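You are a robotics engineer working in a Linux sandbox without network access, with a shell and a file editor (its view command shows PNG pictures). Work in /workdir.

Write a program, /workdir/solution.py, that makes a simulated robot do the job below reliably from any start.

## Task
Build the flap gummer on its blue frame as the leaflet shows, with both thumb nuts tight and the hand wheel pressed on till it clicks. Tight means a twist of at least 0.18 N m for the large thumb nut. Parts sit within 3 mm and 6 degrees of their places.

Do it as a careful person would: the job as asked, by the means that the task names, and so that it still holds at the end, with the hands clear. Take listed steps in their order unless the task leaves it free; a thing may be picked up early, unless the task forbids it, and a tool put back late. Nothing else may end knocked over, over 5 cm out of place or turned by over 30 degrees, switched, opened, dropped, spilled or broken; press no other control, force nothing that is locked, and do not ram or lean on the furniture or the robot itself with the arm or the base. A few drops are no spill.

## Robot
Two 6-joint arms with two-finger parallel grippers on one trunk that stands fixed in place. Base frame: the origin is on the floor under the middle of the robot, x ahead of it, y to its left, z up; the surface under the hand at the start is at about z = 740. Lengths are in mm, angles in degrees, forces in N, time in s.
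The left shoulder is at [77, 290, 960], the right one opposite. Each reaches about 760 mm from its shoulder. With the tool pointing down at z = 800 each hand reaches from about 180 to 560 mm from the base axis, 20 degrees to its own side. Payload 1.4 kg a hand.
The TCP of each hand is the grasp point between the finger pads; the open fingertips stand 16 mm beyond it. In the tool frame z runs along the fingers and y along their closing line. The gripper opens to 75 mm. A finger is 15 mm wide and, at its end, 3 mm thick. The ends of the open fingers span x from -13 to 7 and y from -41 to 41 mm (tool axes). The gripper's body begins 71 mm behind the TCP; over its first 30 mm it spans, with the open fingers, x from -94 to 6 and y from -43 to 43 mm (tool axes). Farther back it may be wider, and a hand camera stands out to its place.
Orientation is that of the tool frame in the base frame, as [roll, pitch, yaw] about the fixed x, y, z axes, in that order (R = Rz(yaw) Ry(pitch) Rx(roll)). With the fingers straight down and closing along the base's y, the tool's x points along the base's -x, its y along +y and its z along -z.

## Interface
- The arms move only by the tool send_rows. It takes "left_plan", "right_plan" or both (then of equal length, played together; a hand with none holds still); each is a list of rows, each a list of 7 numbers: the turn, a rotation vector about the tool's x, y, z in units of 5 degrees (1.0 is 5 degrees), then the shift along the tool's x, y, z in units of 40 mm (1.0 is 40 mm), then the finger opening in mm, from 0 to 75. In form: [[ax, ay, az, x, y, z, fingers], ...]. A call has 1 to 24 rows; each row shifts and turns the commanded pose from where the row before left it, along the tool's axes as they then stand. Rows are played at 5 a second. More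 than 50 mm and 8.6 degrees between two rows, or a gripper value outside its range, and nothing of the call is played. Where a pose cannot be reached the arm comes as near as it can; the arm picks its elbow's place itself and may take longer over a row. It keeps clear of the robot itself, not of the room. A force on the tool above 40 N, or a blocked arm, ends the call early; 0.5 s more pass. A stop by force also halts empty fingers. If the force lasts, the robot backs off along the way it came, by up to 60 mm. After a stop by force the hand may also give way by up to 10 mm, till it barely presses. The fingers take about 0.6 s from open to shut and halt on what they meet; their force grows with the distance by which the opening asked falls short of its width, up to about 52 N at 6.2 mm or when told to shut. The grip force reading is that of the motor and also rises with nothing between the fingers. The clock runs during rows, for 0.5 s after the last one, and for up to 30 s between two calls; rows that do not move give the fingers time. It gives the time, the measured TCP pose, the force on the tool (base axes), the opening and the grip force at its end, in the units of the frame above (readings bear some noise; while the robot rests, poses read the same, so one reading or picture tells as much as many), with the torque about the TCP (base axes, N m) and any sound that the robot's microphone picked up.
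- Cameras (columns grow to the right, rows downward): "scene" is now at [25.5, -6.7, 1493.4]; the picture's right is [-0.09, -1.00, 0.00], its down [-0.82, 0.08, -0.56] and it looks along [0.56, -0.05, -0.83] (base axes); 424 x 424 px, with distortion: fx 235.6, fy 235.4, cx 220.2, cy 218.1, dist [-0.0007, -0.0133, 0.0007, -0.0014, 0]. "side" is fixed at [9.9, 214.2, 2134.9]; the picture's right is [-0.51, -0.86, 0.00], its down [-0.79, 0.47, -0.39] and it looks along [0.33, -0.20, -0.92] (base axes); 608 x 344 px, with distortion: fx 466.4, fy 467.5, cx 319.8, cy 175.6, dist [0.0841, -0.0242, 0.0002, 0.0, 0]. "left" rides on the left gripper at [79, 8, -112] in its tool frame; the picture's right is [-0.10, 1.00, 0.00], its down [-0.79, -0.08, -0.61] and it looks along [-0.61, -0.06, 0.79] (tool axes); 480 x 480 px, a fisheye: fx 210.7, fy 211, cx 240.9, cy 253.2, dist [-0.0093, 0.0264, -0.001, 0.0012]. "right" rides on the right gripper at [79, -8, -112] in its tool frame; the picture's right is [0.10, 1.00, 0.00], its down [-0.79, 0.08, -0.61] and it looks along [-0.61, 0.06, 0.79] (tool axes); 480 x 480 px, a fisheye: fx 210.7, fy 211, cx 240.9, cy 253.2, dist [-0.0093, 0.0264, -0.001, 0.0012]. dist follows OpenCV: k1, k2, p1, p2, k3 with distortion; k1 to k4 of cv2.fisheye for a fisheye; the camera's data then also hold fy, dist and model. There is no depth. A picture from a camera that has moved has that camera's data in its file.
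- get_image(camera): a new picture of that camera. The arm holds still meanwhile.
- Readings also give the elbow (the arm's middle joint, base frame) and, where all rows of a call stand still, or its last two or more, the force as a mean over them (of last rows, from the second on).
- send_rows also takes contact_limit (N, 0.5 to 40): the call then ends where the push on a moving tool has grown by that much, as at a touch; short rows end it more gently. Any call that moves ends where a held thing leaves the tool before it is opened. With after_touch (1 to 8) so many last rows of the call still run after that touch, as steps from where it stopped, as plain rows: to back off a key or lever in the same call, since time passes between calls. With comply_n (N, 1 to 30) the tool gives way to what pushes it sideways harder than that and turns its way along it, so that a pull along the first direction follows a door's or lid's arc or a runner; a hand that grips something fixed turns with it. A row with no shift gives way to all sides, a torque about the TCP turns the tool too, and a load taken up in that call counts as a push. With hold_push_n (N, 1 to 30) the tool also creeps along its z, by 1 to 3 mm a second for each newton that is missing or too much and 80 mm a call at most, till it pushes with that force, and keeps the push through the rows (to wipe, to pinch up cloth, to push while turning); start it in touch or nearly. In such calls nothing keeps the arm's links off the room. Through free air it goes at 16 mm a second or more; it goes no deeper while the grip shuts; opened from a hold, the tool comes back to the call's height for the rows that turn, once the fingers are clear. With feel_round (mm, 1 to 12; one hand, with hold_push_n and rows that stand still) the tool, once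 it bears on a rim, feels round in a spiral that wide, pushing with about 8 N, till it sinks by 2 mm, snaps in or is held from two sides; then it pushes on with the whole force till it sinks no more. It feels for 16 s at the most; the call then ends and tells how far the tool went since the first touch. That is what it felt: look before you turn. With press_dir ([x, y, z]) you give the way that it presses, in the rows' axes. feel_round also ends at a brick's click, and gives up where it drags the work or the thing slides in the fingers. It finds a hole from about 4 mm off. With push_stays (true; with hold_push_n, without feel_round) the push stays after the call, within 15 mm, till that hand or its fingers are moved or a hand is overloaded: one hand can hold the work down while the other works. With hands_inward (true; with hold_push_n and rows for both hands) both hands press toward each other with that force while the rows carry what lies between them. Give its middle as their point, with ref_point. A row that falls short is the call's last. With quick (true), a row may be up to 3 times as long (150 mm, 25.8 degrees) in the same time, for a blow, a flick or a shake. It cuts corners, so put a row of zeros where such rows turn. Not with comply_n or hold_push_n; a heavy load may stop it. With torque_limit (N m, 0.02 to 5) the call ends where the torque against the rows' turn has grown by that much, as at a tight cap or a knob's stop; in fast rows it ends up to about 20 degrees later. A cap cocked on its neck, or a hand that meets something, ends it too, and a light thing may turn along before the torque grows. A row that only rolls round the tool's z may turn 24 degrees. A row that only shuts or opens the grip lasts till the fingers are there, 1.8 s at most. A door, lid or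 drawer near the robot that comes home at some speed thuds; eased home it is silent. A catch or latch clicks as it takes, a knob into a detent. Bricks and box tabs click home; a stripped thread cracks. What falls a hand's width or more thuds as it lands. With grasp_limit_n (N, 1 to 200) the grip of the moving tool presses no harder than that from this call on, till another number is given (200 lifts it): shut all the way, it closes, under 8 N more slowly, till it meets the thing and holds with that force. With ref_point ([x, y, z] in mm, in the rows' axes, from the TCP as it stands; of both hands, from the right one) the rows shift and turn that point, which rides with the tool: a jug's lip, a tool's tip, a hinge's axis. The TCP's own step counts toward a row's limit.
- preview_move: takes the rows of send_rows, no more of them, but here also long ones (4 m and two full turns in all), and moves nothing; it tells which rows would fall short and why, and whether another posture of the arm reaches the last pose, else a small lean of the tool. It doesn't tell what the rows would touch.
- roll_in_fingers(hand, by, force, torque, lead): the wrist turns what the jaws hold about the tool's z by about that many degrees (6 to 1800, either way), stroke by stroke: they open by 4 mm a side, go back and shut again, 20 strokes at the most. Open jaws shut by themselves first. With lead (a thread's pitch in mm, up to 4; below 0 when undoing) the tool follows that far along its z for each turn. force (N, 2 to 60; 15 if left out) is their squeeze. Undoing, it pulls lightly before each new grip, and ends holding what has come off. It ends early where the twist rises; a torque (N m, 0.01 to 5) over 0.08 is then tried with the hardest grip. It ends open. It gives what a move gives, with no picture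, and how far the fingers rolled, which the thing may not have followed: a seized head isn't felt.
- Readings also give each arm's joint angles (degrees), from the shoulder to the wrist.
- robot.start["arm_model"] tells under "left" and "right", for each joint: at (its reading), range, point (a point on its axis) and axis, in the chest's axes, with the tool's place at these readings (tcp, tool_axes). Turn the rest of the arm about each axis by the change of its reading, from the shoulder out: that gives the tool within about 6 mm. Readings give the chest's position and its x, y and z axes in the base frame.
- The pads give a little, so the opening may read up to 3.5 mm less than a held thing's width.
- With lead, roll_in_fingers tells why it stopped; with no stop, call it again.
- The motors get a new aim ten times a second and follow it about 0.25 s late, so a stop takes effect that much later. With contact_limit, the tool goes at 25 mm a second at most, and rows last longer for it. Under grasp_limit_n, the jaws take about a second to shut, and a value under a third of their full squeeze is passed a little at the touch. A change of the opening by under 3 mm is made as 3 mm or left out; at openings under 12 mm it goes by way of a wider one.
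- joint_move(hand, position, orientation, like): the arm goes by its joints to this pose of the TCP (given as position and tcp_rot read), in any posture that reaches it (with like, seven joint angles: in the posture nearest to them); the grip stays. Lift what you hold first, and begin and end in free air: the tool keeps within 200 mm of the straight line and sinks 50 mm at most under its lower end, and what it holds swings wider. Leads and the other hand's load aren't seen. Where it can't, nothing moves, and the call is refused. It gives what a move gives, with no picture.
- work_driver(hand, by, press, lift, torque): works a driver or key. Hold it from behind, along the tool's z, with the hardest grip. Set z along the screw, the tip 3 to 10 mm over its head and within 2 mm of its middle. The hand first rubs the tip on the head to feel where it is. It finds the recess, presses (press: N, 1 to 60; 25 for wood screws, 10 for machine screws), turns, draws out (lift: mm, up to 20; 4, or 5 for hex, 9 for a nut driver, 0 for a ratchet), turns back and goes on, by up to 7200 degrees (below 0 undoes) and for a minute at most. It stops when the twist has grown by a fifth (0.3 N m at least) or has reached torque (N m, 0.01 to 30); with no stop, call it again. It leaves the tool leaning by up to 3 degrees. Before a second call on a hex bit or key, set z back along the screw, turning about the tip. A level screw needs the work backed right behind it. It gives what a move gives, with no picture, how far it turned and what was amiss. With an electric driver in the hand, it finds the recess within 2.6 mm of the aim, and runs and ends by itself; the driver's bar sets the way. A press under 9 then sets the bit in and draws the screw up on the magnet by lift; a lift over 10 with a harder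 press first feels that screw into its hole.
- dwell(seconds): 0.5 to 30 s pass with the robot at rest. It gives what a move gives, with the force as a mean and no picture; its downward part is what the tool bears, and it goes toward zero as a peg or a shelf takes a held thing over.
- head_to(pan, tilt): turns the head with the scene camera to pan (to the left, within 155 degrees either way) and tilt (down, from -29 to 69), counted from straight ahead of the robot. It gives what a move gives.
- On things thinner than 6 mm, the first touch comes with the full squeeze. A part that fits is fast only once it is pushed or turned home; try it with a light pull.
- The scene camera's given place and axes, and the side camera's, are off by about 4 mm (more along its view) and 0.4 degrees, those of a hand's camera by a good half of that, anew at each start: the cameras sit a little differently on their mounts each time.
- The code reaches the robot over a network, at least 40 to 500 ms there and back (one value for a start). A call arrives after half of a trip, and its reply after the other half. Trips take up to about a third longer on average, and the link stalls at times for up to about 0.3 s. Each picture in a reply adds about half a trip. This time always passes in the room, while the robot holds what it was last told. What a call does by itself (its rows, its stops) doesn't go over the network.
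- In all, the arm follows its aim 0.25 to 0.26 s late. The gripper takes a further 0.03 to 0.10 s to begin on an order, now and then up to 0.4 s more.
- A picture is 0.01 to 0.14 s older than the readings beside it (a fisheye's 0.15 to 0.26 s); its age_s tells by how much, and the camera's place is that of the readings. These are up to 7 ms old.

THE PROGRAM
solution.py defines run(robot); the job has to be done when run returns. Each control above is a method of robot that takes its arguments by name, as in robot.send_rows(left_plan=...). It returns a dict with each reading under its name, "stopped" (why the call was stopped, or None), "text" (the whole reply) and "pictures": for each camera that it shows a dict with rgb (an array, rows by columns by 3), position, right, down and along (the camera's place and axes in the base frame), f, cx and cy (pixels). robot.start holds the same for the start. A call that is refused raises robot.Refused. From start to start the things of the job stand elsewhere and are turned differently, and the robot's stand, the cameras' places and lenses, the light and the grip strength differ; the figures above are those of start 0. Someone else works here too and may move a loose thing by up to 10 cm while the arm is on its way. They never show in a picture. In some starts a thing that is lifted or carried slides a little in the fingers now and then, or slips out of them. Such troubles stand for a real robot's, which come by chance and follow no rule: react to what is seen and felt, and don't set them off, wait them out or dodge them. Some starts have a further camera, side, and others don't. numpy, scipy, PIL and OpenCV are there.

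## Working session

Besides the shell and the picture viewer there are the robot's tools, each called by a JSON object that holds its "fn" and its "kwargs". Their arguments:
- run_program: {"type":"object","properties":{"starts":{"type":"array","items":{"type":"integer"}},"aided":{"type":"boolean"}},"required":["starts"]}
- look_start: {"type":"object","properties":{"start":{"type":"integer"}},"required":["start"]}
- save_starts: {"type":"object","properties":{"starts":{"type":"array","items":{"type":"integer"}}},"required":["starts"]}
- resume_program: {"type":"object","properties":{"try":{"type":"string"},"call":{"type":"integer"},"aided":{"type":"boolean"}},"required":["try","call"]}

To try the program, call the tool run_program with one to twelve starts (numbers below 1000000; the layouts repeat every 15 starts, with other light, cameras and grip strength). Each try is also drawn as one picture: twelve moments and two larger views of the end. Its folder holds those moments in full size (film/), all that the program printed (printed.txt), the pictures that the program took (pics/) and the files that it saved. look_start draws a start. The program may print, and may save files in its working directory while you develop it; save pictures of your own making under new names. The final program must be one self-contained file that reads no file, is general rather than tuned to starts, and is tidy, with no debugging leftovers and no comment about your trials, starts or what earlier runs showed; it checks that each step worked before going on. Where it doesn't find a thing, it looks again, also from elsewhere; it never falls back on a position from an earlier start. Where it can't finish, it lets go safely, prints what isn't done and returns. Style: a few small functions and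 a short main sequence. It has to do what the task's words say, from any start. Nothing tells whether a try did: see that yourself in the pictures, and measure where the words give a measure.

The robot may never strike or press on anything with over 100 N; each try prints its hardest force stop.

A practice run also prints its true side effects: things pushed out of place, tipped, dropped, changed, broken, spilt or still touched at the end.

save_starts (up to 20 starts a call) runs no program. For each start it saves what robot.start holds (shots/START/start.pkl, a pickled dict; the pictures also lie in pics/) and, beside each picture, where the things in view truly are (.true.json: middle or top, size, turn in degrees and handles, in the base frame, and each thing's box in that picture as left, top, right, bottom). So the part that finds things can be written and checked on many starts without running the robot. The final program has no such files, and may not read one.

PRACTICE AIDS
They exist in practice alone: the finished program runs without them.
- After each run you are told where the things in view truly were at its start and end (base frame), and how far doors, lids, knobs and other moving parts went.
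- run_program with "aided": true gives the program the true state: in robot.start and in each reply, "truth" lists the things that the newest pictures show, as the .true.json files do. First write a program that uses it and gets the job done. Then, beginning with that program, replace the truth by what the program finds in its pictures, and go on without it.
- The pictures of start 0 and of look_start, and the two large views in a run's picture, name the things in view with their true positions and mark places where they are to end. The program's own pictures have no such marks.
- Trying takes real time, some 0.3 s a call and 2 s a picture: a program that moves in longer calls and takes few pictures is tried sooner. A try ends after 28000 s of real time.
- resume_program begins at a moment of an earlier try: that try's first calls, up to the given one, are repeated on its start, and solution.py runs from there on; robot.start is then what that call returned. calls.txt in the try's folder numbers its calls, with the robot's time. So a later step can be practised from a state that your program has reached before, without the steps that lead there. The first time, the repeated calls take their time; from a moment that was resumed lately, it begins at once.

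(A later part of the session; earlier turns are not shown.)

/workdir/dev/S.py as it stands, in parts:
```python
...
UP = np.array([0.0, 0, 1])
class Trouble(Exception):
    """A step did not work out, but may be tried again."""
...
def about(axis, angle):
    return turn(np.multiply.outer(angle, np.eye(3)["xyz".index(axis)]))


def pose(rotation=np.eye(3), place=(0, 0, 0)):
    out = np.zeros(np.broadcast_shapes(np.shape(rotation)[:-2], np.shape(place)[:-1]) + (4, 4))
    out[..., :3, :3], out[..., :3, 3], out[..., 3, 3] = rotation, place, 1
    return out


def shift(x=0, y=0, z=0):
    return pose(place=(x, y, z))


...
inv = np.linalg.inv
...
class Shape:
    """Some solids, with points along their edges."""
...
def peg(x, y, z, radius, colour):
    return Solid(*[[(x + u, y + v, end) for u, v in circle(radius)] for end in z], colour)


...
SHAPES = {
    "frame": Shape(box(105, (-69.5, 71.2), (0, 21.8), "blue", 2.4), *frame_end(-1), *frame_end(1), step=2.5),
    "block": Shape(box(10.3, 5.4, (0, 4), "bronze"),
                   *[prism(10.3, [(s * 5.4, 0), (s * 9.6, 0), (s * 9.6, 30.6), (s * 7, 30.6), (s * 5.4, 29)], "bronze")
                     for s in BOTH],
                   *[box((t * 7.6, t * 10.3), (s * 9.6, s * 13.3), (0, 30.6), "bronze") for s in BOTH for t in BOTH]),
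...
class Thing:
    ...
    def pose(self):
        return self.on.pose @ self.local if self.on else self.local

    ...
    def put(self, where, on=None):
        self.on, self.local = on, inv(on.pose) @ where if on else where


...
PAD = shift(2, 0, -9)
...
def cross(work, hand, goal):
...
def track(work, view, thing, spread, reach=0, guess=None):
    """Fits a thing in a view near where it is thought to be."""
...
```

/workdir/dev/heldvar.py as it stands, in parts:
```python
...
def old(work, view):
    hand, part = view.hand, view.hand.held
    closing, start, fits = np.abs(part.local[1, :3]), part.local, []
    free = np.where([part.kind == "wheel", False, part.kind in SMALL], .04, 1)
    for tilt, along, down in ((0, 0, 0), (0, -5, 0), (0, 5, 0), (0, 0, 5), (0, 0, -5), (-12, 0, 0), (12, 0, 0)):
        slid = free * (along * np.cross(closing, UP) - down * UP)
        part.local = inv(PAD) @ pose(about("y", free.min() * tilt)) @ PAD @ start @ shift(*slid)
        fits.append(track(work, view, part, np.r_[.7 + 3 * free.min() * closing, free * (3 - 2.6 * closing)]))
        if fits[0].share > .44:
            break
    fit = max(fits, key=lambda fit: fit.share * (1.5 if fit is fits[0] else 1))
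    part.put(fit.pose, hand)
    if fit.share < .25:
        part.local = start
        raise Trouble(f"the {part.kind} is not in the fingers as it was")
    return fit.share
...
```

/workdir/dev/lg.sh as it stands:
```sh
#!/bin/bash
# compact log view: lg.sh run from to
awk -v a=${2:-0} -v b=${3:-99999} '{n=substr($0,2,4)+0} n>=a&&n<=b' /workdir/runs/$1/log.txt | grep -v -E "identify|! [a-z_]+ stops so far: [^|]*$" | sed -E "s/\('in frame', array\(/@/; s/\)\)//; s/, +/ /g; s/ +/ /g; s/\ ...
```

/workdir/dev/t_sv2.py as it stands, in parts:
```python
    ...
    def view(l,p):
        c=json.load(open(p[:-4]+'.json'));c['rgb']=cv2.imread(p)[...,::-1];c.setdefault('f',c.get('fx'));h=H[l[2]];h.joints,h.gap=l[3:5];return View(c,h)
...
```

```bash
cd /workdir && cat >> dev/heldvar.py <<'EOF'
import S
def small(sx=3,gain=1.5,enough=.44,alts=(-5,5),hole=None):
  if hole: S.SHAPES['buffer']=Shape(peg(0, 0, (0, 9.3), 9, "black"), *([peg(0,0,(9,9.4),3.3,hole)] if hole!='no' else []))
  def f(work, view):
    hand, part = view.hand, view.hand.held
    closing, start, fits = np.abs(part.local[1, :3]), part.local, []
    for along in (0,*alts):
        slid = along * np.cross(closing, UP)
        part.local = start @ shift(*slid)
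        guess=hand.pose@ part.taken @ shift(*slid)
        fits.append(track(work, view, part, np.r_[.7,.7,.7, np.where(closing>.7,.4,[sx,sx,.12])],0,guess))
        if fits[0].share > enough:
            break
    fit = max(fits, key=lambda fit: fit.share * (gain if fit is fits[0] else 1))
    part.put(fit.pose, hand)
    if fit.share < .25:
        part.local = start
        raise Trouble(f"the {part.kind} is not in the fingers as it was")
    if fit is not fits[0]: part.taken=part.local
    return fit.share
  return f
EOF
(./py dev/heldtest.py 023 "buffer,cap,fence" old none "small()" "small(1.5)" "small(1.5,alts=())" > /tmp/a.txt &  ./py dev/heldtest.py 023 "buffer" "small(hole='black')" "small(1.5,hole='black')" "small(hole='steel')" "small(hole='no')" > /tmp/b.txt; wait); cat /tmp/a.txt /tmp/b.txt | sed 's/  */ /g; s/\[ /[/g; s/ \]/]/g' | cut -c1-330; V=1 ./py dev/heldtest.py 023 buffer none "small()" | sed 's/  */ /g; s/\[ /[/g; s/ \]/]/g' | cut -c1-250 | grep ":"
```

```text
old cap 95 mean [-0.9 -0.2 2.2 -1.4] rms [1.6 0.8 2.8 2.7] p90 [2.9 1.2 5.5 4.7] xy>1.5: 38% >2.5: 18% share 0.60 fail 0 18s
old buffer 76 mean [-0.3 -0.4 1. -0.6] rms [2.6 1.8 1.4 1.7] p90 [5.1 2.8 2.1 1.5] xy>1.5: 47% >2.5: 25% share 0.43 fail 0 18s
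old fence 23 mean [-0.8 0.1 0.6 -0.2] rms [1. 0.4 1.5 0.7] p90 [1.5 0.6 2. 1.2] xy>1.5: 13% >2.5: 0% share 0.75 fail 0 18s
none cap 95 mean [-0.4 0. 2.1 -0.6] rms [1.3 0.6 2.7 1.3] p90 [2.2 1. 5.1 2.6] xy>1.5: 34% >2.5: 5% share 0.50 fail 0 3s
none buffer 76 mean [0.7 0.2 1. -0.4] rms [1.6 0.9 1.4 1.6] p90 [2.3 1.5 2.1 1.3] xy>1.5: 39% >2.5: 11% share 0.50 fail 0 3s
none fence 23 mean [-1.8 0.1 1.2 -0.2] rms [2. 0.4 1.6 0.6] p90 [2.9 0.6 2.7 0.9] xy>1.5: 70% >2.5: 26% share 0.50 fail 0 3s
small() cap 95 mean [-0.9 -0.1 2.1 -0.7] rms [1.6 0.6 2.7 1.4] p90 [2.7 1.1 5.1 2.8] xy>1.5: 35% >2.5: 15% share 0.59 fail 0 10s
small() buffer 76 mean [-0.2 -0.3 1. -0.5] rms [2.4 1.8 1.4 1.6] p90 [5. 3.1 2.1 1.4] xy>1.5: 46% >2.5: 22% share 0.42 fail 1 10s
small() fence 23 mean [-1.2 0.1 1.1 -0.2] rms [1.3 0.4 1.6 0.6] p90 [2. 0.6 2.6 0.8] xy>1.5: 30% >2.5: 4% share 0.74 fail 0 10s
small(1.5) cap 95 mean [-0.9 -0.1 2.1 -0.7] rms [1.6 0.6 2.7 1.4] p90 [2.7 1.1 5. 2.8] xy>1.5: 35% >2.5: 15% share 0.59 fail 0 10s
small(1.5) buffer 76 mean [-0.2 -0.4 1. -0.5] rms [2.4 1.8 1.4 1.6] p90 [5. 3.3 2.1 1.4] xy>1.5: 47% >2.5: 22% share 0.42 fail 1 10s
small(1.5) fence 23 mean [-1.2 0.1 1.1 -0.2] rms [1.3 0.4 1.6 0.6] p90 [2. 0.6 2.6 0.8] xy>1.5: 30% >2.5: 4% share 0.74 fail 0 10s
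small(1.5,alts=()) cap 95 mean [-0.9 -0.1 2.1 -0.7] rms [1.6 0.6 2.7 1.4] p90 [2.7 1.1 5. 2.8] xy>1.5: 35% >2.5: 15% share 0.59 fail 0 8s
small(1.5,alts=()) buffer 76 mean [0.6 0.1 1. -0.4] rms [1.6 0.9 1.4 1.6] p90 [1.8 1.5 2.1 1.4] xy>1.5: 32% >2.5: 7% share 0.40 fail 3 8s
small(1.5,alts=()) fence 23 mean [-1.2 0.1 1.1 -0.2] rms [1.3 0.4 1.6 0.6] p90 [2. 0.6 2.6 0.8] xy>1.5: 30% >2.5: 4% share 0.74 fail 0 8s
small(hole='black') buffer 76 mean [0.4 -0. 0.9 -0.4] rms [1.3 0.8 1.4 1.6] p90 [1.7 1.6 2.1 1.4] xy>1.5: 29% >2.5: 4% share 0.60 fail 0 6s
small(1.5,hole='black') buffer 76 mean [0.4 -0. 0.9 -0.4] rms [1.3 0.8 1.4 1.6] p90 [1.7 1.6 2.1 1.4] xy>1.5: 29% >2.5: 4% share 0.60 fail 0 3s
small(hole='steel') buffer 76 mean [0.3 0. 1. -0.4] rms [1.1 0.8 1.4 1.6] p90 [1.7 1.4 2.1 1.4] xy>1.5: 26% >2.5: 3% share 0.63 fail 0 3s
small(hole='no') buffer 76 mean [0.4 -0. 0.9 -0.4] rms [1.3 0.8 1.4 1.6] p90 [1.7 1.6 2.1 1.4] xy>1.5: 29% >2.5: 4% share 0.60 fail 0 3s
45 buffer 686:[1.3 -0.2 3.7 0.8]0.50 689:[0.1 0.2 1.3 0.3]0.50
45 buffer 739:[4.4 1.1 1.6 0.9]0.50 741:[4.6 0.9 1.4 0.3]0.50 745:[4.1 2. 0.1 0.1]0.50
45 buffer 781:[0.3 -1.7 1.7 -0.4]0.50 784:[0.3 -0.3 1.6 1.1]0.50 787:[0.2 -1.8 2.2 0.6]0.50
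46 buffer 708:[1.5 -0.1 1.5 -5.6]0.50 711:[1.6 0.1 1.7 -5.]0.50 716:[2.4 0.1 0.5 -4.9]0.50 725:[1.5 0.5 0.6 -1.8]0.50 732:[1.9 0. 0.2 -1.1]0.50
46 buffer 760:[-0.9 -0.7 2.2 0.]0.50 763:[-0.8 -0.6 2.3 -0.3]0.50
48 buffer 753:[-0.2 -0.4 -0.5 -0.3]0.50 756:[-0.3 -0.4 -1.1 0.3]0.50 758:[0.3 -0.7 0. 0.3]0.50
48 buffer 780:[2.9 -1.5 1.5 1.]0.50 783:[0.5 -0.3 1.7 0.3]0.50 787:[-0.7 0. 1.4 -0.4]0.50 795:[1.4 -0.7 -0. -0.2]0.50 802:[0.9 -0.7 1.3 -0.]0.50
50 buffer 718:[0.7 -0.3 1.7 -0.7]0.50 720:[0.3 -0.2 1.8 -0.6]0.50 722:[1. 0.3 1. -0.8]0.50
50 buffer 777:[-0.8 -0.2 2.1 -1.3]0.50 779:[-0.9 -0.4 1.4 -1.2]0.50 783:[-0.6 -1.5 2.1 -1.1]0.50 789:[-0.7 -0.9 -0.4 0.2]0.50
51 buffer 660:[1.6 -0.3 3.5 -6.6]0.50 662:[-0.7 0.9 3.4 -5.2]0.50
51 buffer 686:[0.8 -1.1 0.8 -0.7]0.50 689:[0.3 -0.9 1.4 0.1]0.50
56 buffer 741:[0.3 1. 1.9 -0.7]0.50 743:[1.9 1.4 0.6 -0.9]0.50 748:[0.9 0.2 1.3 1.2]0.50 753:[0.8 0.9 -0.1 0.1]0.50 755:[0.7 0.4 0.2 0.2]0.50 760:[1.1 0.4 1.1 -0.2]0.50 764:[1. 1.2 0.6 0.3]0.50 767:[1.7 0.3 1.5 -0.3]0.50 771:[1.1 0.1 -1.4 -0.]0.50 77
56 buffer 832:[4.9 2. 1.4 0.1]0.50 835:[1.8 0.5 1.3 -0.1]0.50 842:[1.8 -0.2 0.9 -0.1]0.50 847:[2.1 -0.4 -0.1 -0.4]0.50 851:[1.3 1.3 0.4 -0.6]0.50 858:[-1.2 0.9 -0.5 1.1]0.50 865:[0.8 0.5 1.4 -0.6]0.50 870:[-1.1 0.6 -0.3 -0.2]0.50 876:[1.4 -0.1 1.5 -0
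56 buffer 903:[-2.8 -0.4 0.6 0.8]0.50 906:[-3. -0.5 0.6 1.]0.50
57 buffer 746:[0.5 1.2 1.1 -1.4]0.50 748:[-0.4 1.8 1.2 -0.6]0.50
57 buffer 775:[0.1 -0.7 1.7 -0.6]0.50 777:[-0.4 -1.2 0.9 -0.6]0.50
58 buffer 919:[-0.2 0.6 1.1 -0.]0.50 922:[-0.9 0.1 0.6 1.1]0.50
58 buffer 950:[-1.3 0.1 2.1 -0.9]0.50 953:[-0.9 0.2 1.5 0.5]0.50 956:[-0.6 -0.1 2.3 0.1]0.50
64 buffer 647:[-0.5 0.9 0.4 0.]0.50 649:[-1. 0.5 -0.4 -0.5]0.50
64 buffer 676:[2.2 1.4 0.8 0.2]0.50 679:[1.7 0.8 1.4 0.2]0.50 684:[0.7 1.2 1.4 0.1]0.50
none buffer 76 mean [0.7 0.2 1. -0.4] rms [1.6 0.9 1.4 1.6] p90 [2.3 1.5 2.1 1.3] xy>1.5: 39% >2.5: 11% share 0.50 fail 0 1s
45 buffer 686:[1.3 -0.3 3.7 0.8]0.53 689:[0.3 0. 1.3 0.3]0.55
45 buffer 739:[5.8 1.4 1.6 0.9]0.43 741:[4.9 1.1 1.3 0.3]0.38 745:[5.6 2.7 0.1 0.1]0.32
45 buffer 781:[0.5 -1.7 1.7 -0.3]0.37 784:[0.6 -0.2 1.6 1.]0.46 787:[0.4 -1.6 2.2 0.6]0.41
46 buffer 708:[0.2 -0.2 1.5 -5.7]0.57 711:[0.7 0. 1.8 -5.4]0.52 716:[1.5 0.1 0.6 -5.3]0.56 725:[1.3 0.5 0.6 -2.1]0.59 732:[1.5 0. 0.2 -1.4]0.55
46 buffer 760:[-0.2 -0.6 2.2 0.2]0.71 763:[-0.1 -0.7 2.3 -0.7]0.60
48 buffer 753:[0.9 -0.2 -0.5 -0.3]0.68 756:[0.7 -0.2 -1.1 0.1]0.56 758:[1.4 -0.6 0. 0.3]0.63
48 buffer 780:[2.9 -1.7 1.5 1.]0.35 783:[0.5 -0.2 1.7 0.3]0.43 787:[-0.7 0. 1.4 -0.6]0.36 795:[1.3 -0.6 -0. -0.4]0.37 802:[0.8 -0.6 1.3 -0.2]0.37
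50 buffer 718:[0. -0.3 1.6 -0.7]0.43 720:[-0.5 -0.3 1.8 -0.5]0.41 722:[0.2 0.2 1. -0.9]0.44
50 buffer 777:[-0.5 0. 2.1 -1.2]0.34 779:[-0.7 -0.1 1.4 -1.1]0.35 783:[-0. -1.5 2. -0.9]0.34 789:[0.1 -0.6 -0.4 0.2]0.40
51 buffer 660:[1.8 -0.4 3.5 -6.6]0.44 662:[-0.4 0.9 3.4 -5.3]0.42
51 buffer 686:[1.1 -1.1 0.8 -0.7]0.46 689:[0.7 -0.9 1.3 0.2]0.45
56 buffer 741:[0.3 1. 1.9 -0.7]0.00 743:[1.6 1. 0.6 -0.9]0.30 748:[0.6 -0.6 1.2 1.4]0.31 753:[0.3 0.1 -0.1 0.3]0.34 755:[-6.6 0.4 0.1 -0.2]0.50 760:[-4.4 -4.7 1.2 -0.6]0.40 764:[-6.1 -2.8 0.6 -0.1]0.49 767:[-3.5 3.7 1.6 -0.6]0.48 771:[-2.8 -5.9 -1.6 
56 buffer 832:[4.9 2.1 1.4 0.1]0.34 835:[1.9 0.3 1.3 0.1]0.36 842:[1.8 -0.3 0.9 0.]0.40 847:[2.2 -0.5 -0. -0.6]0.37 851:[1.4 1.3 0.4 -0.7]0.40 858:[-1. 0.9 -0.5 1.]0.42 865:[0.8 0.6 1.4 -0.8]0.39 870:[-1. 0.6 -0.3 -0.3]0.41 876:[1.5 -0.1 1.5 -0.4]0.3
56 buffer 903:[-1.4 -0.2 0.6 0.6]0.65 906:[-1.6 -0.4 0.7 0.7]0.57
57 buffer 746:[0.7 1.3 1.1 -1.4]0.42 748:[-0.1 1.8 1.2 -0.5]0.42
57 buffer 775:[0.2 -0.5 1.7 -0.5]0.38 777:[-0.5 -1. 0.9 -0.7]0.26
58 buffer 919:[-0.3 0.6 1.1 0.]0.53 922:[-0.6 0.2 0.7 0.9]0.53
58 buffer 950:[-2. 0.3 2.1 -0.6]0.69 953:[-1.6 0.4 1.6 0.1]0.69 956:[-1.4 0.1 2.3 -0.1]0.72
64 buffer 647:[-0.4 0.8 0.4 0.1]0.43 649:[-0.9 0.1 -0.4 -0.3]0.40
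64 buffer 676:[1.6 1.2 0.8 0.2]0.42 679:[0.9 0.8 1.3 0.2]0.44 684:[0.1 0.9 1.4 -0.]0.47
small() buffer 76 mean [-0.2 -0.3 1. -0.5] rms [2.4 1.8 1.4 1.6] p90 [5. 3.1 2.1 1.4] xy>1.5: 46% >2.5: 22% share 0.42 fail 1 4s
```

```bash
cd /workdir && cat >> dev/heldvar.py <<'EOF'
def uni(st=1.2,sz=1.5,gain=1.3,enough=.6,sx=3,down=(5,)):
  def f(work, view):
    hand, part = view.hand, view.hand.held
    closing, start, fits = np.abs(part.local[1, :3]), part.local, []
    for tilt, along, dn in ((0, 0, 0), (0,-5,0),(0,5,0),*[(0,0,d) for d in down], *[(t,0,0) for t in (-6,6,-12,12,-19,19)]):
        slid = along * np.cross(closing, UP) - dn * UP
        part.local = inv(PAD) @ pose(about("y", tilt)) @ PAD @ part.taken @ shift(*slid)
        fits.append(track(work, view, part, np.r_[np.where(closing>.7,.2 if part.kind=='wiper' else st,.7), np.where(closing>.7,.4,[sx,sx,sz])]))
        if fits[0].share > enough:
            break
    fit = max(fits, key=lambda fit: fit.share * (gain if fit is fits[0] else 1))
    part.put(fit.pose, hand)
    if fit.share < .25:
        part.local = start
        raise Trouble(f"the {part.kind} is not in the fingers as it was")
    if fit is not fits[0]: part.taken=part.local
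    return fit.share
  return f
EOF
(NORISE=1 ./py dev/heldtest.py 023 "trough,wiper,brass roller,red roller,table,block" "uni()" "uni(sz=1,gain=1.2)" > /tmp/a.txt &  NORISE=1 ./py dev/heldtest.py 023 "trough,wiper,brass roller,red roller,table,block" "uni(2.5,2.5,down=(5,-5))" "uni(.6,1,enough=.5)" > /tmp/b.txt; wait); cat /tmp/a.txt /tmp/b.txt | sed 's/  */ /g; s/\[ /[/g; s/ \]/]/g' | cut -c1-330 | sort -k2,2 -s
```

```text
uni() block 97 mean [0.5 -0.2 0.2 -0.1] rms [1. 0.4 0.8 0.7] p90 [1.7 0.8 1.3 0.9] xy>1.5: 21% >2.5: 3% share 0.67 fail 0 114s
uni(sz=1,gain=1.2) block 97 mean [0.5 -0.2 0.2 -0.1] rms [1. 0.4 0.9 0.7] p90 [1.7 0.8 1.3 0.9] xy>1.5: 18% >2.5: 2% share 0.67 fail 0 112s
uni(2.5,2.5,down=(5,-5)) block 97 mean [0.5 -0.2 0.1 -0.] rms [1.1 0.4 0.8 1.3] p90 [1.8 0.8 1.3 2.] xy>1.5: 23% >2.5: 2% share 0.67 fail 0 123s
uni(.6,1,enough=.5) block 97 mean [0.5 -0.2 0.2 -0.1] rms [1. 0.4 0.9 0.6] p90 [1.7 0.8 1.2 0.8] xy>1.5: 21% >2.5: 2% share 0.67 fail 0 47s
uni() brass roller 57 mean [4.2 2.4 3.1 0.2] rms [7.4 4.1 3.9 0.5] p90 [8.9 6.3 6. 0.7] xy>1.5: 100% >2.5: 100% share 0.59 fail 0 114s
uni(sz=1,gain=1.2) brass roller 57 mean [4.2 2.4 3.2 0.2] rms [7.4 4.1 3.9 0.5] p90 [8.9 6.4 6. 0.7] xy>1.5: 100% >2.5: 100% share 0.59 fail 0 112s
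uni(2.5,2.5,down=(5,-5)) brass roller 57 mean [4.3 2.3 3.1 0.2] rms [7.4 4. 3.8 0.5] p90 [8.9 6.3 5.9 0.7] xy>1.5: 100% >2.5: 100% share 0.59 fail 0 123s
uni(.6,1,enough=.5) brass roller 57 mean [4.2 2.4 3.2 0.2] rms [7.4 4.1 3.9 0.5] p90 [8.9 6.4 6.1 0.8] xy>1.5: 100% >2.5: 100% share 0.59 fail 0 47s
uni() red roller 23 mean [0. -0. 4. 0.2] rms [0.6 0.5 4.8 0.5] p90 [1. 0.9 6.6 0.8] xy>1.5: 0% >2.5: 0% share 0.62 fail 0 114s
uni(sz=1,gain=1.2) red roller 23 mean [0.1 -0.1 3.8 0.2] rms [0.6 0.5 4.7 0.6] p90 [1. 0.9 6.3 0.9] xy>1.5: 0% >2.5: 0% share 0.62 fail 0 112s
uni(2.5,2.5,down=(5,-5)) red roller 23 mean [-0. -0. 4.1 0.3] rms [0.6 0.5 4.9 0.6] p90 [0.9 0.8 6.7 0.7] xy>1.5: 4% >2.5: 0% share 0.62 fail 0 123s
uni(.6,1,enough=.5) red roller 23 mean [0.1 -0.1 3.8 0.2] rms [0.6 0.5 4.7 0.5] p90 [1. 1. 6.3 0.8] xy>1.5: 0% >2.5: 0% share 0.62 fail 0 47s
uni() table 15 mean [-0.7 -0.3 0.4 0.2] rms [1.7 0.9 3.7 1.1] p90 [3.4 1.3 5.3 1.8] xy>1.5: 20% >2.5: 20% share 0.73 fail 0 114s
uni(sz=1,gain=1.2) table 15 mean [-0.7 -0.3 0.6 0.1] rms [1.7 0.9 3.6 1.] p90 [3.4 1.4 5.6 1.5] xy>1.5: 20% >2.5: 20% share 0.73 fail 0 112s
uni(2.5,2.5,down=(5,-5)) table 15 mean [-0.7 -0.3 0.4 0.2] rms [1.7 0.9 3.7 1.1] p90 [3.4 1.3 5.2 1.7] xy>1.5: 20% >2.5: 20% share 0.73 fail 0 123s
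uni(.6,1,enough=.5) table 15 mean [-0.4 -0.1 0.1 -0.6] rms [2.3 0.9 3.7 2.4] p90 [4.2 1.4 5.5 4.5] xy>1.5: 27% >2.5: 27% share 0.69 fail 0 47s
uni() trough 66 mean [1.2 0.2 -0.1 -0.1] rms [2.7 0.6 1.3 0.6] p90 [3.9 0.9 2.2 0.8] xy>1.5: 30% >2.5: 23% share 0.52 fail 0 114s
uni(sz=1,gain=1.2) trough 66 mean [0.7 0.2 -0.1 -0.1] rms [1.7 0.6 1.4 0.6] p90 [3.4 0.9 2.2 0.9] xy>1.5: 27% >2.5: 18% share 0.53 fail 0 112s
uni(2.5,2.5,down=(5,-5)) trough 66 mean [1.2 0.2 -0.1 -0.1] rms [2.7 0.6 1.2 0.6] p90 [4. 0.9 2.2 0.8] xy>1.5: 32% >2.5: 23% share 0.52 fail 0 123s
uni(.6,1,enough=.5) trough 66 mean [1.1 0.2 -0.1 -0.1] rms [2.5 0.6 1.4 0.6] p90 [3.6 1.1 2.3 0.8] xy>1.5: 33% >2.5: 20% share 0.52 fail 0 47s
uni() wiper 113 mean [0.2 0.2 0.2 -0.2] rms [0.8 0.7 3.5 1.4] p90 [1.3 1.2 6.1 2.1] xy>1.5: 15% >2.5: 3% share 0.67 fail 0 114s
uni(sz=1,gain=1.2) wiper 113 mean [0.1 0.2 -1.3 0.2] rms [0.9 0.7 4.3 1.5] p90 [1.5 1.2 8.2 2.8] xy>1.5: 16% >2.5: 4% share 0.66 fail 0 112s
uni(2.5,2.5,down=(5,-5)) wiper 113 mean [0.5 0.2 0.1 0.2] rms [1.5 1. 4.4 1.7] p90 [2.2 1.5 8.1 3.1] xy>1.5: 24% >2.5: 12% share 0.67 fail 0 123s
uni(.6,1,enough=.5) wiper 113 mean [0.1 0.3 -2.2 0.5] rms [0.9 0.7 5.2 1.8] p90 [1.5 1.2 9.8 3.2] xy>1.5: 17% >2.5: 4% share 0.63 fail 0 47s
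```

```bash
cd /workdir && sed -i 's/        part.local = inv(PAD) @ pose(about("y", tilt)) @ PAD @ part.taken @ shift(\*slid)$/        part.local = inv(PAD) @ pose(about("y", tilt)) @ PAD @ start @ shift(*slid)/; s/np.where(closing>.7,.4,\[sx,sx,sz\])\]))$/np.where(closing>.7,.4,[sx,sx,sz])],0,None if fits else hand.pose@part.taken))/' dev/heldvar.py && tail -16 dev/heldvar.py | head -6 && (NORISE=1 ./py dev/heldtest.py 023 "trough,wiper,table" "uni()" "uni(sz=2,gain=1.2)" > /tmp/a.txt &  NORISE=1 ./py dev/heldtest.py 023 "trough,wiper,table" "uni(sx=4)" "uni(enough=.55,gain=1.25)" > /tmp/b.txt; wait); cat /tmp/a.txt /tmp/b.txt | sed 's/  */ /g; s/\[ /[/g; s/ \]/]/g' | cut -c1-330 | sort -k2,2 -s
```

```text
    hand, part = view.hand, view.hand.held
    closing, start, fits = np.abs(part.local[1, :3]), part.local, []
    for tilt, along, dn in ((0, 0, 0), (0,-5,0),(0,5,0),*[(0,0,d) for d in down], *[(t,0,0) for t in (-6,6,-12,12,-19,19)]):
        slid = along * np.cross(closing, UP) - dn * UP
        part.local = inv(PAD) @ pose(about("y", tilt)) @ PAD @ start @ shift(*slid)
        fits.append(track(work, view, part, np.r_[np.where(closing>.7,.2 if part.kind=='wiper' else st,.7), np.where(closing>.7,.4,[sx,sx,sz])],0,None if fits else hand.pose@part.taken))
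uni() table 15 mean [-0.7 -0.3 0.4 0.2] rms [1.7 0.9 3.7 1.1] p90 [3.4 1.3 5.3 1.8] xy>1.5: 20% >2.5: 20% share 0.70 fail 0 64s
uni(sz=2,gain=1.2) table 15 mean [-0.7 -0.3 0.4 0.2] rms [1.7 0.9 3.7 1.1] p90 [3.4 1.3 5.3 1.7] xy>1.5: 20% >2.5: 20% share 0.73 fail 0 63s
uni(sx=4) table 15 mean [-0.7 -0.3 0.4 0.2] rms [1.7 0.9 3.7 1.1] p90 [3.4 1.3 5.3 1.8] xy>1.5: 20% >2.5: 20% share 0.70 fail 0 66s
uni(enough=.55,gain=1.25) table 15 mean [-0.7 -0.3 0.4 0.2] rms [1.7 0.9 3.7 1.1] p90 [3.4 1.3 5.3 1.8] xy>1.5: 20% >2.5: 20% share 0.70 fail 0 54s
uni() trough 66 mean [0.4 0.2 -0.2 -0.] rms [1.1 0.6 1.3 0.5] p90 [1.5 0.9 2.3 0.8] xy>1.5: 17% >2.5: 3% share 0.53 fail 0 64s
uni(sz=2,gain=1.2) trough 66 mean [0.4 0.2 -0.2 -0.] rms [1.1 0.6 1.3 0.5] p90 [1.5 0.9 2.5 0.8] xy>1.5: 14% >2.5: 3% share 0.54 fail 0 63s
uni(sx=4) trough 66 mean [0.4 0.2 -0.2 -0.] rms [1.1 0.6 1.3 0.5] p90 [1.5 0.9 2.2 0.8] xy>1.5: 18% >2.5: 3% share 0.54 fail 0 66s
uni(enough=.55,gain=1.25) trough 66 mean [0.4 0.2 -0.2 -0.] rms [1.1 0.6 1.3 0.5] p90 [1.5 0.9 2.3 0.8] xy>1.5: 17% >2.5: 3% share 0.53 fail 0 54s
uni() wiper 113 mean [0.6 0.1 -0.1 -0.1] rms [1.9 1. 4.8 2.3] p90 [1.9 1.3 7.5 2.9] xy>1.5: 21% >2.5: 8% share 0.65 fail 0 64s
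uni(sz=2,gain=1.2) wiper 113 mean [0.8 0.1 -1.8 0.8] rms [2.4 1.3 6.1 3.] p90 [3.5 1.5 11.3 4.5] xy>1.5: 25% >2.5: 12% share 0.66 fail 0 63s
uni(sx=4) wiper 113 mean [0.5 0.2 -0.4 0.] rms [1.9 1. 4.5 2.1] p90 [1.9 1.3 7.3 2.9] xy>1.5: 19% >2.5: 7% share 0.65 fail 0 66s
uni(enough=.55,gain=1.25) wiper 113 mean [0.6 0.1 -0.2 -0.] rms [1.9 1. 4.7 2.3] p90 [1.9 1.3 7.4 2.9] xy>1.5: 21% >2.5: 8% share 0.65 fail 0 54s
```

```bash
cd /workdir && cat >> dev/heldvar.py <<'EOF'
def u2(st=1.2,sz=1.5,gain=1.3,ga=1.05,enough=.6,sx=3):
  def f(work, view):
    hand, part = view.hand, view.hand.held
    closing, start, fits = np.abs(part.local[1, :3]), part.local, []
    for tilt, along, dn in ((0, 0, 0), (0,-5,0),(0,5,0),(0,0,5), *[(t,0,0) for t in (-6,6,-12,12,-19,19)]):
        slid = along * np.cross(closing, UP) - dn * UP
        part.local = inv(PAD) @ pose(about("y", tilt)) @ PAD @ part.taken @ shift(*slid)
        fits.append(track(work, view, part, np.r_[np.where(closing>.7,.2 if part.kind=='wiper' else st,.7), np.where(closing>.7,.4,[sx,sx,sz])]))
        fits[-1].w=1/gain if tilt or dn else 1/ga if along else 1
        if fits[0].share > enough:
            break
    fit = max(fits, key=lambda fit: fit.share * fit.w)
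    part.put(fit.pose, hand)
    if fit.share < .25:
        part.local = start
        raise Trouble(f"the {part.kind} is not in the fingers as it was")
    if fit is not fits[0]: part.taken=part.local
    return fit.share
  return f
EOF
(NORISE=1 ./py dev/heldtest.py 023 "trough,wiper,table,block,red roller" "u2()" > /tmp/a.txt &  NORISE=1 ./py dev/heldtest.py 023 "trough,wiper,table,block,red roller" "u2(ga=1.12,enough=.57)" > /tmp/b.txt; wait); cat /tmp/a.txt /tmp/b.txt | sed 's/  */ /g; s/\[ /[/g; s/ \]/]/g' | cut -c1-330 | sort -k2,2 -s
```

```text
u2() block 97 mean [0.5 -0.2 0.2 -0.1] rms [1. 0.5 0.8 0.7] p90 [1.8 0.8 1.3 0.9] xy>1.5: 21% >2.5: 3% share 0.67 fail 0 83s
u2(ga=1.12,enough=.57) block 97 mean [0.5 -0.2 0.2 -0.1] rms [1. 0.4 0.8 0.7] p90 [1.7 0.8 1.3 0.9] xy>1.5: 21% >2.5: 3% share 0.67 fail 0 72s
u2() red roller 23 mean [0. -0. 4. 0.2] rms [0.6 0.5 4.8 0.5] p90 [1. 0.9 6.6 0.8] xy>1.5: 0% >2.5: 0% share 0.62 fail 0 83s
u2(ga=1.12,enough=.57) red roller 23 mean [0. -0. 4. 0.2] rms [0.6 0.5 4.8 0.5] p90 [1. 0.9 6.6 0.8] xy>1.5: 0% >2.5: 0% share 0.62 fail 0 72s
u2() table 15 mean [-0.7 -0.3 0.4 0.2] rms [1.7 0.9 3.7 1.1] p90 [3.4 1.3 5.3 1.8] xy>1.5: 20% >2.5: 20% share 0.73 fail 0 83s
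u2(ga=1.12,enough=.57) table 15 mean [-0.7 -0.3 0.4 0.2] rms [1.7 0.9 3.7 1.1] p90 [3.4 1.3 5.3 1.8] xy>1.5: 20% >2.5: 20% share 0.73 fail 0 72s
u2() trough 66 mean [0.6 0.2 -0.1 -0.1] rms [1.5 0.6 1.3 0.6] p90 [2.1 0.9 2.4 0.8] xy>1.5: 18% >2.5: 9% share 0.54 fail 0 83s
u2(ga=1.12,enough=.57) trough 66 mean [0.7 0.2 -0. -0.1] rms [1.7 0.6 1.2 0.6] p90 [3.5 0.9 1.9 0.8] xy>1.5: 24% >2.5: 17% share 0.53 fail 0 72s
u2() wiper 113 mean [1. 0.1 -1.9 0.7] rms [2.7 1.2 5.6 2.9] p90 [2.6 1.5 11.2 3.7] xy>1.5: 22% >2.5: 12% share 0.65 fail 0 83s
u2(ga=1.12,enough=.57) wiper 113 mean [0.7 0.1 -2.4 0.8] rms [2.2 1.2 6.2 2.8] p90 [2.6 1.5 11.8 3.6] xy>1.5: 22% >2.5: 12% share 0.66 fail 0 72s
```

```bash
cd /workdir && for r in runs/023_*; do echo "$r: $(grep -B6 -E 'see_mounted' $r/log.txt | grep -E 'fit wiper|see_mounted' | awk '/fit wiper/{t=$0; sub(/.*TRUE/,"",t); f=1} /see_mounted/&&f{s=$0; sub(/.*see_mounted/,"",s); printf "%s |%s ;", s, t; f=0}' | sed 's/  */ /g')"; done; ls runs/023_start51; grep -i -A3 "wiper" runs/023_start51/printed.txt | head; cat runs/023_start51/*.txt | grep -i "wiper bar" | cut -c1-300 | head
```

```text
runs/023_start45:  [ 6.3 -0. 0. 0.8 -0.2 -0.3] | [ 0.2 44.8] foot 48 tilt 6 ; [-1.2 -0.1 0.1 0.5 0.6 -0.7] | [-1.1 45.5] foot 50 tilt 0 ;
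runs/023_start46:  [0. 0.4 0.1 0.9 1.9 0.5] | [ 1.6 45. ] foot 50 tilt 0 ;
runs/023_start48:  [-0.6 -0.6 0. 1. 0.6 0.4] | [ 0.8 44.3] foot 50 tilt 0 ;
runs/023_start50:  [ 0.5 -0.9 -0.1 0.6 -0.8 1.7] | [-1.8 44.8] foot 50 tilt 0 ;
runs/023_start51:  [ 6.2 0.1 -0. 0.5 0.4 -0. ] | [ 0.7 44.9] foot 48 tilt 7 ; [-0.7 1.1 -0. 0.1 -1.4 1.3] | [ 2.7 45.1] foot 50 tilt 0 ;
runs/023_start55: 
runs/023_start56:  [-2. 0.5 -0. -0.1 -0.2 -0.3] | [-0.1 45.9] foot 50 tilt 0 ;
runs/023_start57:  [-0.1 -1.9 -0.1 1.1 -0.7 3.2] | [-1.7 44.8] foot 50 tilt 0 ;
runs/023_start58:  [ 1.2 -0.1 -0.1 -0.3 0.6 -0.6] | [ 1.2 44.6] foot 50 tilt 0 ;
runs/023_start64:  [-3.1 -0.9 0. -0.9 0. 0.8] | [-0.3 46.1] foot 50 tilt 0 ;
calls.txt
dump.pkl
film
film.png
log.txt
pics
printed.txt
solution.py
```

```bash
cd /workdir && for k in nut buffer cap fence wheel block; do echo "== $k"; for r in runs/023_*; do grep -E "fit $k .* z " $r/log.txt | sed -E 's/.*fit [a-z]+ ([0-9.]+) .* z ([-0-9.]+).*/\1@\2/' | tr '\n' ' '; echo -n "| "; done | cut -c1-1500; echo; done; N=40 W=170 dev/lg.sh 023_start46 768 800; grep -E "identify nut|survey" runs/023_start46/log.txt | cut -c1-150 | head -20
```

```text
== nut
0.60@0.0 0.61@0.4 0.85@1.8 0.81@1.9 0.75@0.9 0.00@0.8 0.00@0.9 0.73@9.1 0.66@8.8 0.75@-0.9 0.70@1.8 0.77@1.5 0.79@2.2 | 0.44@-3.9 0.34@-1.0 0.46@-1.2 0.35@-1.4 0.45@4.9 0.50@11.2 0.77@1.9 0.74@2.0 0.71@0.2 0.64@2.3 0.45@14.5 0.46@15.9 0.41@21.2 0.75@5.2 0.65@4.6 0.68@1.0 0.69@-0.1 | 0.76@-0.5 0.66@0.4 0.80@2.3 0.77@1.6 0.72@2.0 0.66@3.2 | 0.64@0.8 0.57@3.1 | 0.78@3.5 0.73@3.1 0.77@-0.1 0.75@0.9 0.01@-0.2 0.77@3.9 0.73@3.9 0.70@1.1 0.64@3.3 | | 0.70@0.5 0.59@1.6 0.79@3.9 0.75@3.3 0.73@-0.2 0.59@0.6 | 0.74@2.9 0.62@2.5 0.73@-0.4 0.63@1.9 | 0.67@-1.7 0.57@0.1 0.69@2.1 0.01@3.5 0.00@2.0 0.58@-1.1 0.52@-1.0 0.61@-0.8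 0.52@0.9 0.64@-1.1 0.59@0.8 0.71@1.9 0.74@1.0 0.78@-0.1 0.59@3.9 | 0.72@0.5 0.56@0.6 0.69@2.9 0.62@2.2 | 

== buffer
0.86@5.5 0.79@6.7 0.85@-0.1 0.75@1.1 0.78@1.0 0.69@1.8 0.85@-3.2 0.76@0.7 0.82@-2.2 0.76@-0.3 | 0.85@-0.5 0.85@-0.5 0.85@-3.0 0.81@-0.7 0.87@-2.4 0.88@-1.0 | 0.85@-1.8 0.83@-0.3 0.87@-0.2 0.84@1.5 | 0.84@-0.4 0.82@0.7 0.80@0.1 0.79@2.1 0.00@0.0 0.00@-0.0 0.57@-1.7 0.56@-1.6 | 0.84@-0.8 0.83@1.9 0.83@1.6 0.76@1.3 0.81@1.1 0.75@2.7 | 0.81@0.1 0.00@0.1 0.00@0.1 | 0.84@-0.0 0.86@0.7 0.88@-1.6 0.82@1.6 0.85@0.7 0.79@1.0 0.77@-2.2 0.82@0.2 | 0.77@-0.5 0.75@1.0 0.86@-0.6 0.86@0.2 0.83@-0.5 0.79@2.0 0.73@-1.1 0.53@0.1 | 0.88@2.9 0.82@3.5 0.83@-2.1 0.82@-1.0 0.87@2.3 0.83@2.1 | 0.70@0.8 0.74@2.8 0.80@0.4 0.74@-0.1 | 

== cap
0.70@0.7 0.62@1.0 0.78@5.9 0.78@4.9 0.77@0.9 0.69@0.7 0.73@3.5 0.72@1.9 0.73@1.0 0.72@0.6 | 0.65@0.6 0.59@0.5 0.84@4.0 0.79@4.4 0.72@0.2 0.68@-1.4 | 0.73@3.3 0.72@4.2 0.76@0.5 0.60@0.9 0.65@0.9 0.67@0.9 | 0.74@1.5 0.62@1.0 0.60@1.1 0.55@1.4 0.69@1.1 0.53@0.8 | 0.80@2.1 0.75@2.2 0.75@1.8 0.60@1.6 | 0.72@0.4 0.61@0.8 0.81@2.6 0.74@2.6 | 0.81@0.6 0.77@0.8 0.77@4.2 0.70@3.1 0.70@0.4 0.65@1.0 | 0.76@1.2 0.66@0.5 0.69@1.7 0.61@1.1 | 0.65@1.2 0.54@1.6 0.75@1.8 0.73@2.3 | 0.68@1.6 0.61@1.4 0.76@2.8 0.75@2.6 | 

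== fence
| 0.84@2.1 0.80@1.6 | | 0.81@2.5 0.77@2.6 | 0.82@1.1 0.72@0.9 0.83@1.2 0.78@1.5 0.84@-0.1 0.83@-0.5 | | | 0.83@1.8 0.78@1.8 | | | 

== wheel
0.74@1.3 0.61@1.5 | 0.81@3.3 0.74@3.8 0.77@-1.0 0.01@-1.0 0.00@-1.1 | | 0.71@1.2 0.52@0.7 | 0.76@0.1 0.77@0.7 0.67@1.6 0.55@1.2 | | 0.76@1.9 0.57@1.3 | 0.76@0.3 0.71@0.5 | | 0.77@0.7 0.73@1.0 | 

== block
0.71@1.5 0.69@3.1 0.73@0.8 0.76@1.2 0.70@4.6 0.74@5.1 0.61@0.8 0.62@0.4 0.68@6.1 0.69@5.4 0.58@4.7 0.62@6.6 | 0.69@1.7 0.64@1.8 0.69@1.4 0.70@1.5 0.74@-1.1 0.76@-1.0 0.71@1.2 0.70@1.0 0.67@0.2 0.67@1.5 | 0.65@0.3 0.71@1.5 0.69@-0.5 0.70@-0.2 0.74@-0.0 0.69@-0.4 0.67@0.7 0.67@2.2 0.62@2.1 0.65@2.5 0.51@-0.1 0.34@-0.4 0.30@-0.4 0.70@17.8 0.71@19.4 0.72@0.9 0.72@0.6 | 0.62@-1.0 0.70@-0.6 0.69@0.9 0.67@1.4 0.65@1.1 0.69@1.3 0.67@-1.0 0.72@-1.2 0.72@1.4 0.69@2.5 0.67@3.8 0.69@3.1 0.64@2.1 0.66@2.6 | 0.73@0.4 0.67@1.3 0.65@1.6 0.72@2.5 0.69@-1.0 0.68@-0.2 0.70@0.1 0.68@-0.3 0.67@1.4 0.68@2.5 0.71@4.9 0.67@3.4 0.70@2.3 0.67@4.1 | 0.70@1.2 0.70@1.0 0.68@1.0 0.71@1.1 0.75@0.0 0.69@0.4 0.70@0.4 0.67@0.4 0.70@2.7 0.69@3.2 0.70@2.9 0.69@2.3 | 0.63@1.9 0.64@3.1 0.65@-0.4 0.65@0.2 0.69@1.7 0.66@0.8 0.66@1.7 0.68@1.7 0.67@2.4 0.71@2.0 0.70@0.2 0.70@1.3 | 0.58@1.4 0.60@1.9 0.54@1.7 0.53@1.1 0.70@5.0 0.68@6.7 0.58@0.4 0.58@-0.5 0.56@0.5 0.53@0.5 0.69@3.3 0.71@5.3 0.55@-1.0 0.54@-0.3 | 0.65@2.1 0.69@2.0 0.69@-0.6 0.76@0.5 0.58@0.4 0.58@0.3 0.59@0.2 0.58@0.2 0.76@0.5 0.71@0.5 0.74@1.7 0.72@1.8 0.64@-1.3 0.60@-0.6 0.71@0.1 0.67@-0.2 | 0.60@1.0 0.65@1.2 0.61@1.0 0.63@1.1 0.67@-1.3 0.61@0.2 0.62@0.3 0.63@0.8 0.68@1.0 0.63@-0.1 0.64@-0.5 0.65@-0.5 0.69@1.3 0.70@2.3 0.65@1.0 0.64@1.5 | 

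768 settle 5 calls left [-0.4 -0.9 0 -0.2 0.3 0]
769 dip 17.8 went 18.3 F [-2.9 0.4 -0.7]
769 enter 
770 lower off [0.2 -0.6 0 -0.4 0.2 -7.1] 
770 sink True 
771 grip 0/11 -> 16.2 14.1 z 137.5 F [0.9 -1.0 1.5]
772 grip 38/200 -> 38.2 0.0 z 137.8 F [0.8 -0.7 0.2]
774 fit frame 0.55 moved [0 0.1 -0.2 -1 1 -0.5] z 0.2 
774 fit buffer 0.50 moved [1.2 -0.4 0 0.3 0.7 1.5] @[-0.4 -1.2 0 90.7 35.1 118.7] TRUE [90.2 34.7] foot 119 tilt 0
774 fit buffer 0.47 moved [1.3 -0.6 0 -0.9 0.8 -2.5] @[-0.6 -1.3 0 90.8 36.3 120.7] TRUE [90.2 34.7] foot 119 tilt 0
774 fit buffer 0.38 moved [-1 1.1 0 0.1 0.4 -0] @[1.1 1 0 90.4 35.3 129.2] TRUE [90.2 34.7] foot 119 tilt 0
774 fit buffer 0.25 moved [-1.4 0.2 0 0.1 1 1.8] @[0.2 1.4 0 91 35.3 139] TRUE [90.2 34.7] foot 119 tilt 0
774 fit buffer 0.27 moved [-2.6 -0.8 0 0.4 1.7 0.4] @[-0.8 2.6 0 91.7 35 147.6] TRUE [90.2 34.7] foot 119 tilt 0
774 see_mounted [1.2 -0.4 0 0.4 0.7 1.5] 
774 mount 
774 CHECKPOINT 12
774 plan nut 19.5 r w25 t30 c0 [655 -259]>[372 -580] q[-49 43 9 -59 30 77] || r w25 t0 c0 [372 -580]>[378 -70] q[42 29 1 -29 1 96] 
774 plan nut 16.4 l w25 t10 c0 [433 522]>[378 -70] q[-49 54 -44 -20 5 38] 
777 fit nut 0.44 moved [0 -0.3 0 1.9 5.7 -3.9] z -3.9 
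779 fit nut 0.34 moved [0.3 -0.1 0 -2.4 0 2.9] z -1.0 
783 settle 3 calls left [-0.5 -0.2 -0.1 -4.2 -2 0]
784 dip 23.1 went 2.1 F [-3.3 -3.0 9.3]
784 along sight 11.3
787 settle 2 calls left [-0.1 -0.2 0.2 -0.7 -0.2 0]
788 dip 11.9 went 1.2 F [-2.1 -2.5 5.7]
788 along sight 1.0
789 grip 0/200 -> 21.2 57.0 z 30.4 F [-0.7 -0.7 1.0]
790 pick True 
794 fit nut 0.25 moved [-0.1 -0.1 0 -0.6 0.3 0] @[0.8 -1 0.2 -89.4 36.2 153.2] 
794 fit nut 0.25 moved [0 -0.1 0 4.2 0.1 0] @[0.8 -1.1 0.2 -89.5 36.3 153.2] 
794 fit nut 0.38 moved [-0.1 0.3 0 3.5 -0.4 0] @[1.2 -1 0.2 -90 27 153] 
794 fit nut 0.24 moved [-0.1 -0.1 0 -0.5 0.3 0] @[0.8 -1 0.2 -89.4 36 153] 
794 fit nut 0.25 moved [-0.1 -0.1 0 -0.8 0.2 0] @[0.7 -1 0.2 -89.4 36.3 153.4] 
794 fit nut 0.25 moved [-0.2 -0.1 0 -0.7 0.3 -0] @[0.3 -1 0.2 -89.3 36.1 153.1] 
794 fit nut 0.25 moved [-0.1 -0.1 0 -0.7 0.2 -0] @[1.2 -1 0.2 -89.4 36.3 153.2] 
794 fit frame 0.42 moved [-0.2 -0.4 0.7 3.5 -3.2 1.4] z 1.5 
795 lower off [1.3 -1.4 -0.2 -4 -2.6 -7] 
796 fit nut 0.40 moved [-0.1 0.1 0 0.1 -0.3 0] @[-1.4 1.4 -0.1 -93.4 32.3 151.8] 
796 fit nut 0.40 moved [-0.1 0.1 0 5 -0.3 0] @[-1.4 1.4 -0.1 -93.4 32.3 151.8] 
796 fit nut 0.40 moved [-0.1 0.1 0 -4.9 -0.3 -0] @[-1.4 1.4 -0.1 -93.4 32.2 151.8] 
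[  84  160.7] survey 21 missing [] offsets [ 0.4 -0.  -0.1  1.6 -0.  -1. ] [ 0.3 -0.4 -0.1  0.7 -0.9  0.3] cpu26
[ 927 1713.3] identify nut [421. 519.] 0.41 
[ 927 1713.3] identify nut [398. 515.] 0.41 
[ 927 1713.3] identify nut [570. 512.] 0.38 
[ 927 1713.3] identify nut [604. 545.] 0.41 
[ 927 1713.3] identify nut [550. 538.] 0.37 
[ 927 1713.3] identify nut [394. 692.] 0.14 
[ 945 1741.9] identify nut [421. 511.] 0.40 
[ 945 1741.9] identify nut [393. 514.] 0.40 
[ 945 1741.9] identify nut [604. 544.] 0.00 
[1121 2126.0] identify nut [426. 520.] 0.35 
[1121 2126.0] identify nut [388. 466.] 0.00 
[1121 2126.0] identify nut [398. 527.] 0.23 
[1121 2126.0] identify nut [578. 510.] 0.32 
[1121 2126.0] identify nut [550. 540.] 0.34 
[1197 2247.9] survey 21 missing [] offsets [ 0.7  0.4 -0.7  1.9 -0.1 -0.9] [ 0.6 -0.4 -0.1  0.5 -1.   0.3] cpu19
```

```bash
cd /workdir && grep -n -E "CHECKPOINT 1[234]|plan nut|GAVE|identify nut|survey|PRINT" runs/023_start50/log.txt | cut -c1-220 | tail -22; ls data/ck | grep ^50_ | sort -t_ -k2 -n | tail -8; ls dev
```

```text
129:[ 105  226.7] survey 21 missing [] offsets [-0.8 -0.3 -0.3 -0.4 -0.2 -1.8] [-0.7 -0.2 -0.2  1.7 -1.  -0.5] cpu54
700:[ 654 1344.1] PRINT Trying again, since the cap does not sit at its place.
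799:[ 735 1495.9] PRINT Trying again, since the buffer is not where it was.
810:[ 748 1522.2] PRINT Trying again, since the buffer is not where it was.
879:[ 797 1618.5] CHECKPOINT 12
880:[ 797 1618.5] plan nut inf  
881:[ 797 1618.5] plan nut 9.7 r w25 t0 c0 [ 498. -444.]>[ 473. -195.] q[ 20.  37. -13. -26.   1.  89.] 
1026:[ 926 1955.8] CHECKPOINT 13
1027:[ 926 1955.8] plan nut inf  
1028:[ 926 1955.8] GAVE UP 13 the nut cannot be brought to its place
1029:[ 926 1955.8] CHECKPOINT 14
1103:[ 985 2083.6] PRINT Trying again, since something is in the way of the table.
1144:[1023 2164.9] PRINT Trying again, since the table is not where it was.
1341:[1202 2499.0] PRINT Trying again, since the fence does not go in.
50_1040.4.pkl
50_1123.6.pkl
50_1433.5.pkl
50_1491.3.pkl
50_1618.5.pkl
50_1955.8.pkl
50_2030.6.pkl
50_2302.8.pkl
S.py
__pycache__
arm.py
base.py
ck.py
dips.py
e1.py
e2.py
e3.py
e4.py
ed.py
entries.py
heldset.py
heldtest.py
heldvar.py
lay.py
lg.sh
m_frame.py
m_frame2.py
m_grip.py
m_grip2.py
m_kin.py
m_long.py
m_long2.py
m_scene.py
m_scene2.py
m_scene3.py
mk.sh
mkworld.py
mtools.py
near.py
nl.sh
off.py
ov.sh
path.py
replay.py
shares.py
show.py
stack.py
sv.sh
t_bias.py
t_dips.py
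t_err.py
t_f.py
t_l.py
t_mosaic.py
t_near.py
t_palm.py
t_plan.py
t_reach.py
t_rest.py
t_site.py
t_slip.py
t_survey.py
t_sv2.py
t_tow.py
t_truecal.py
t_truecal2.py
t_truecal3.py
tools.py
vis.py
vis0.py
x1.py
x2.py
x3.py
x4.py
x5.py
x6.py
x7.py
x8.py
x9.py
xlib.py
xrun.py
zoom.py
zs.py
```

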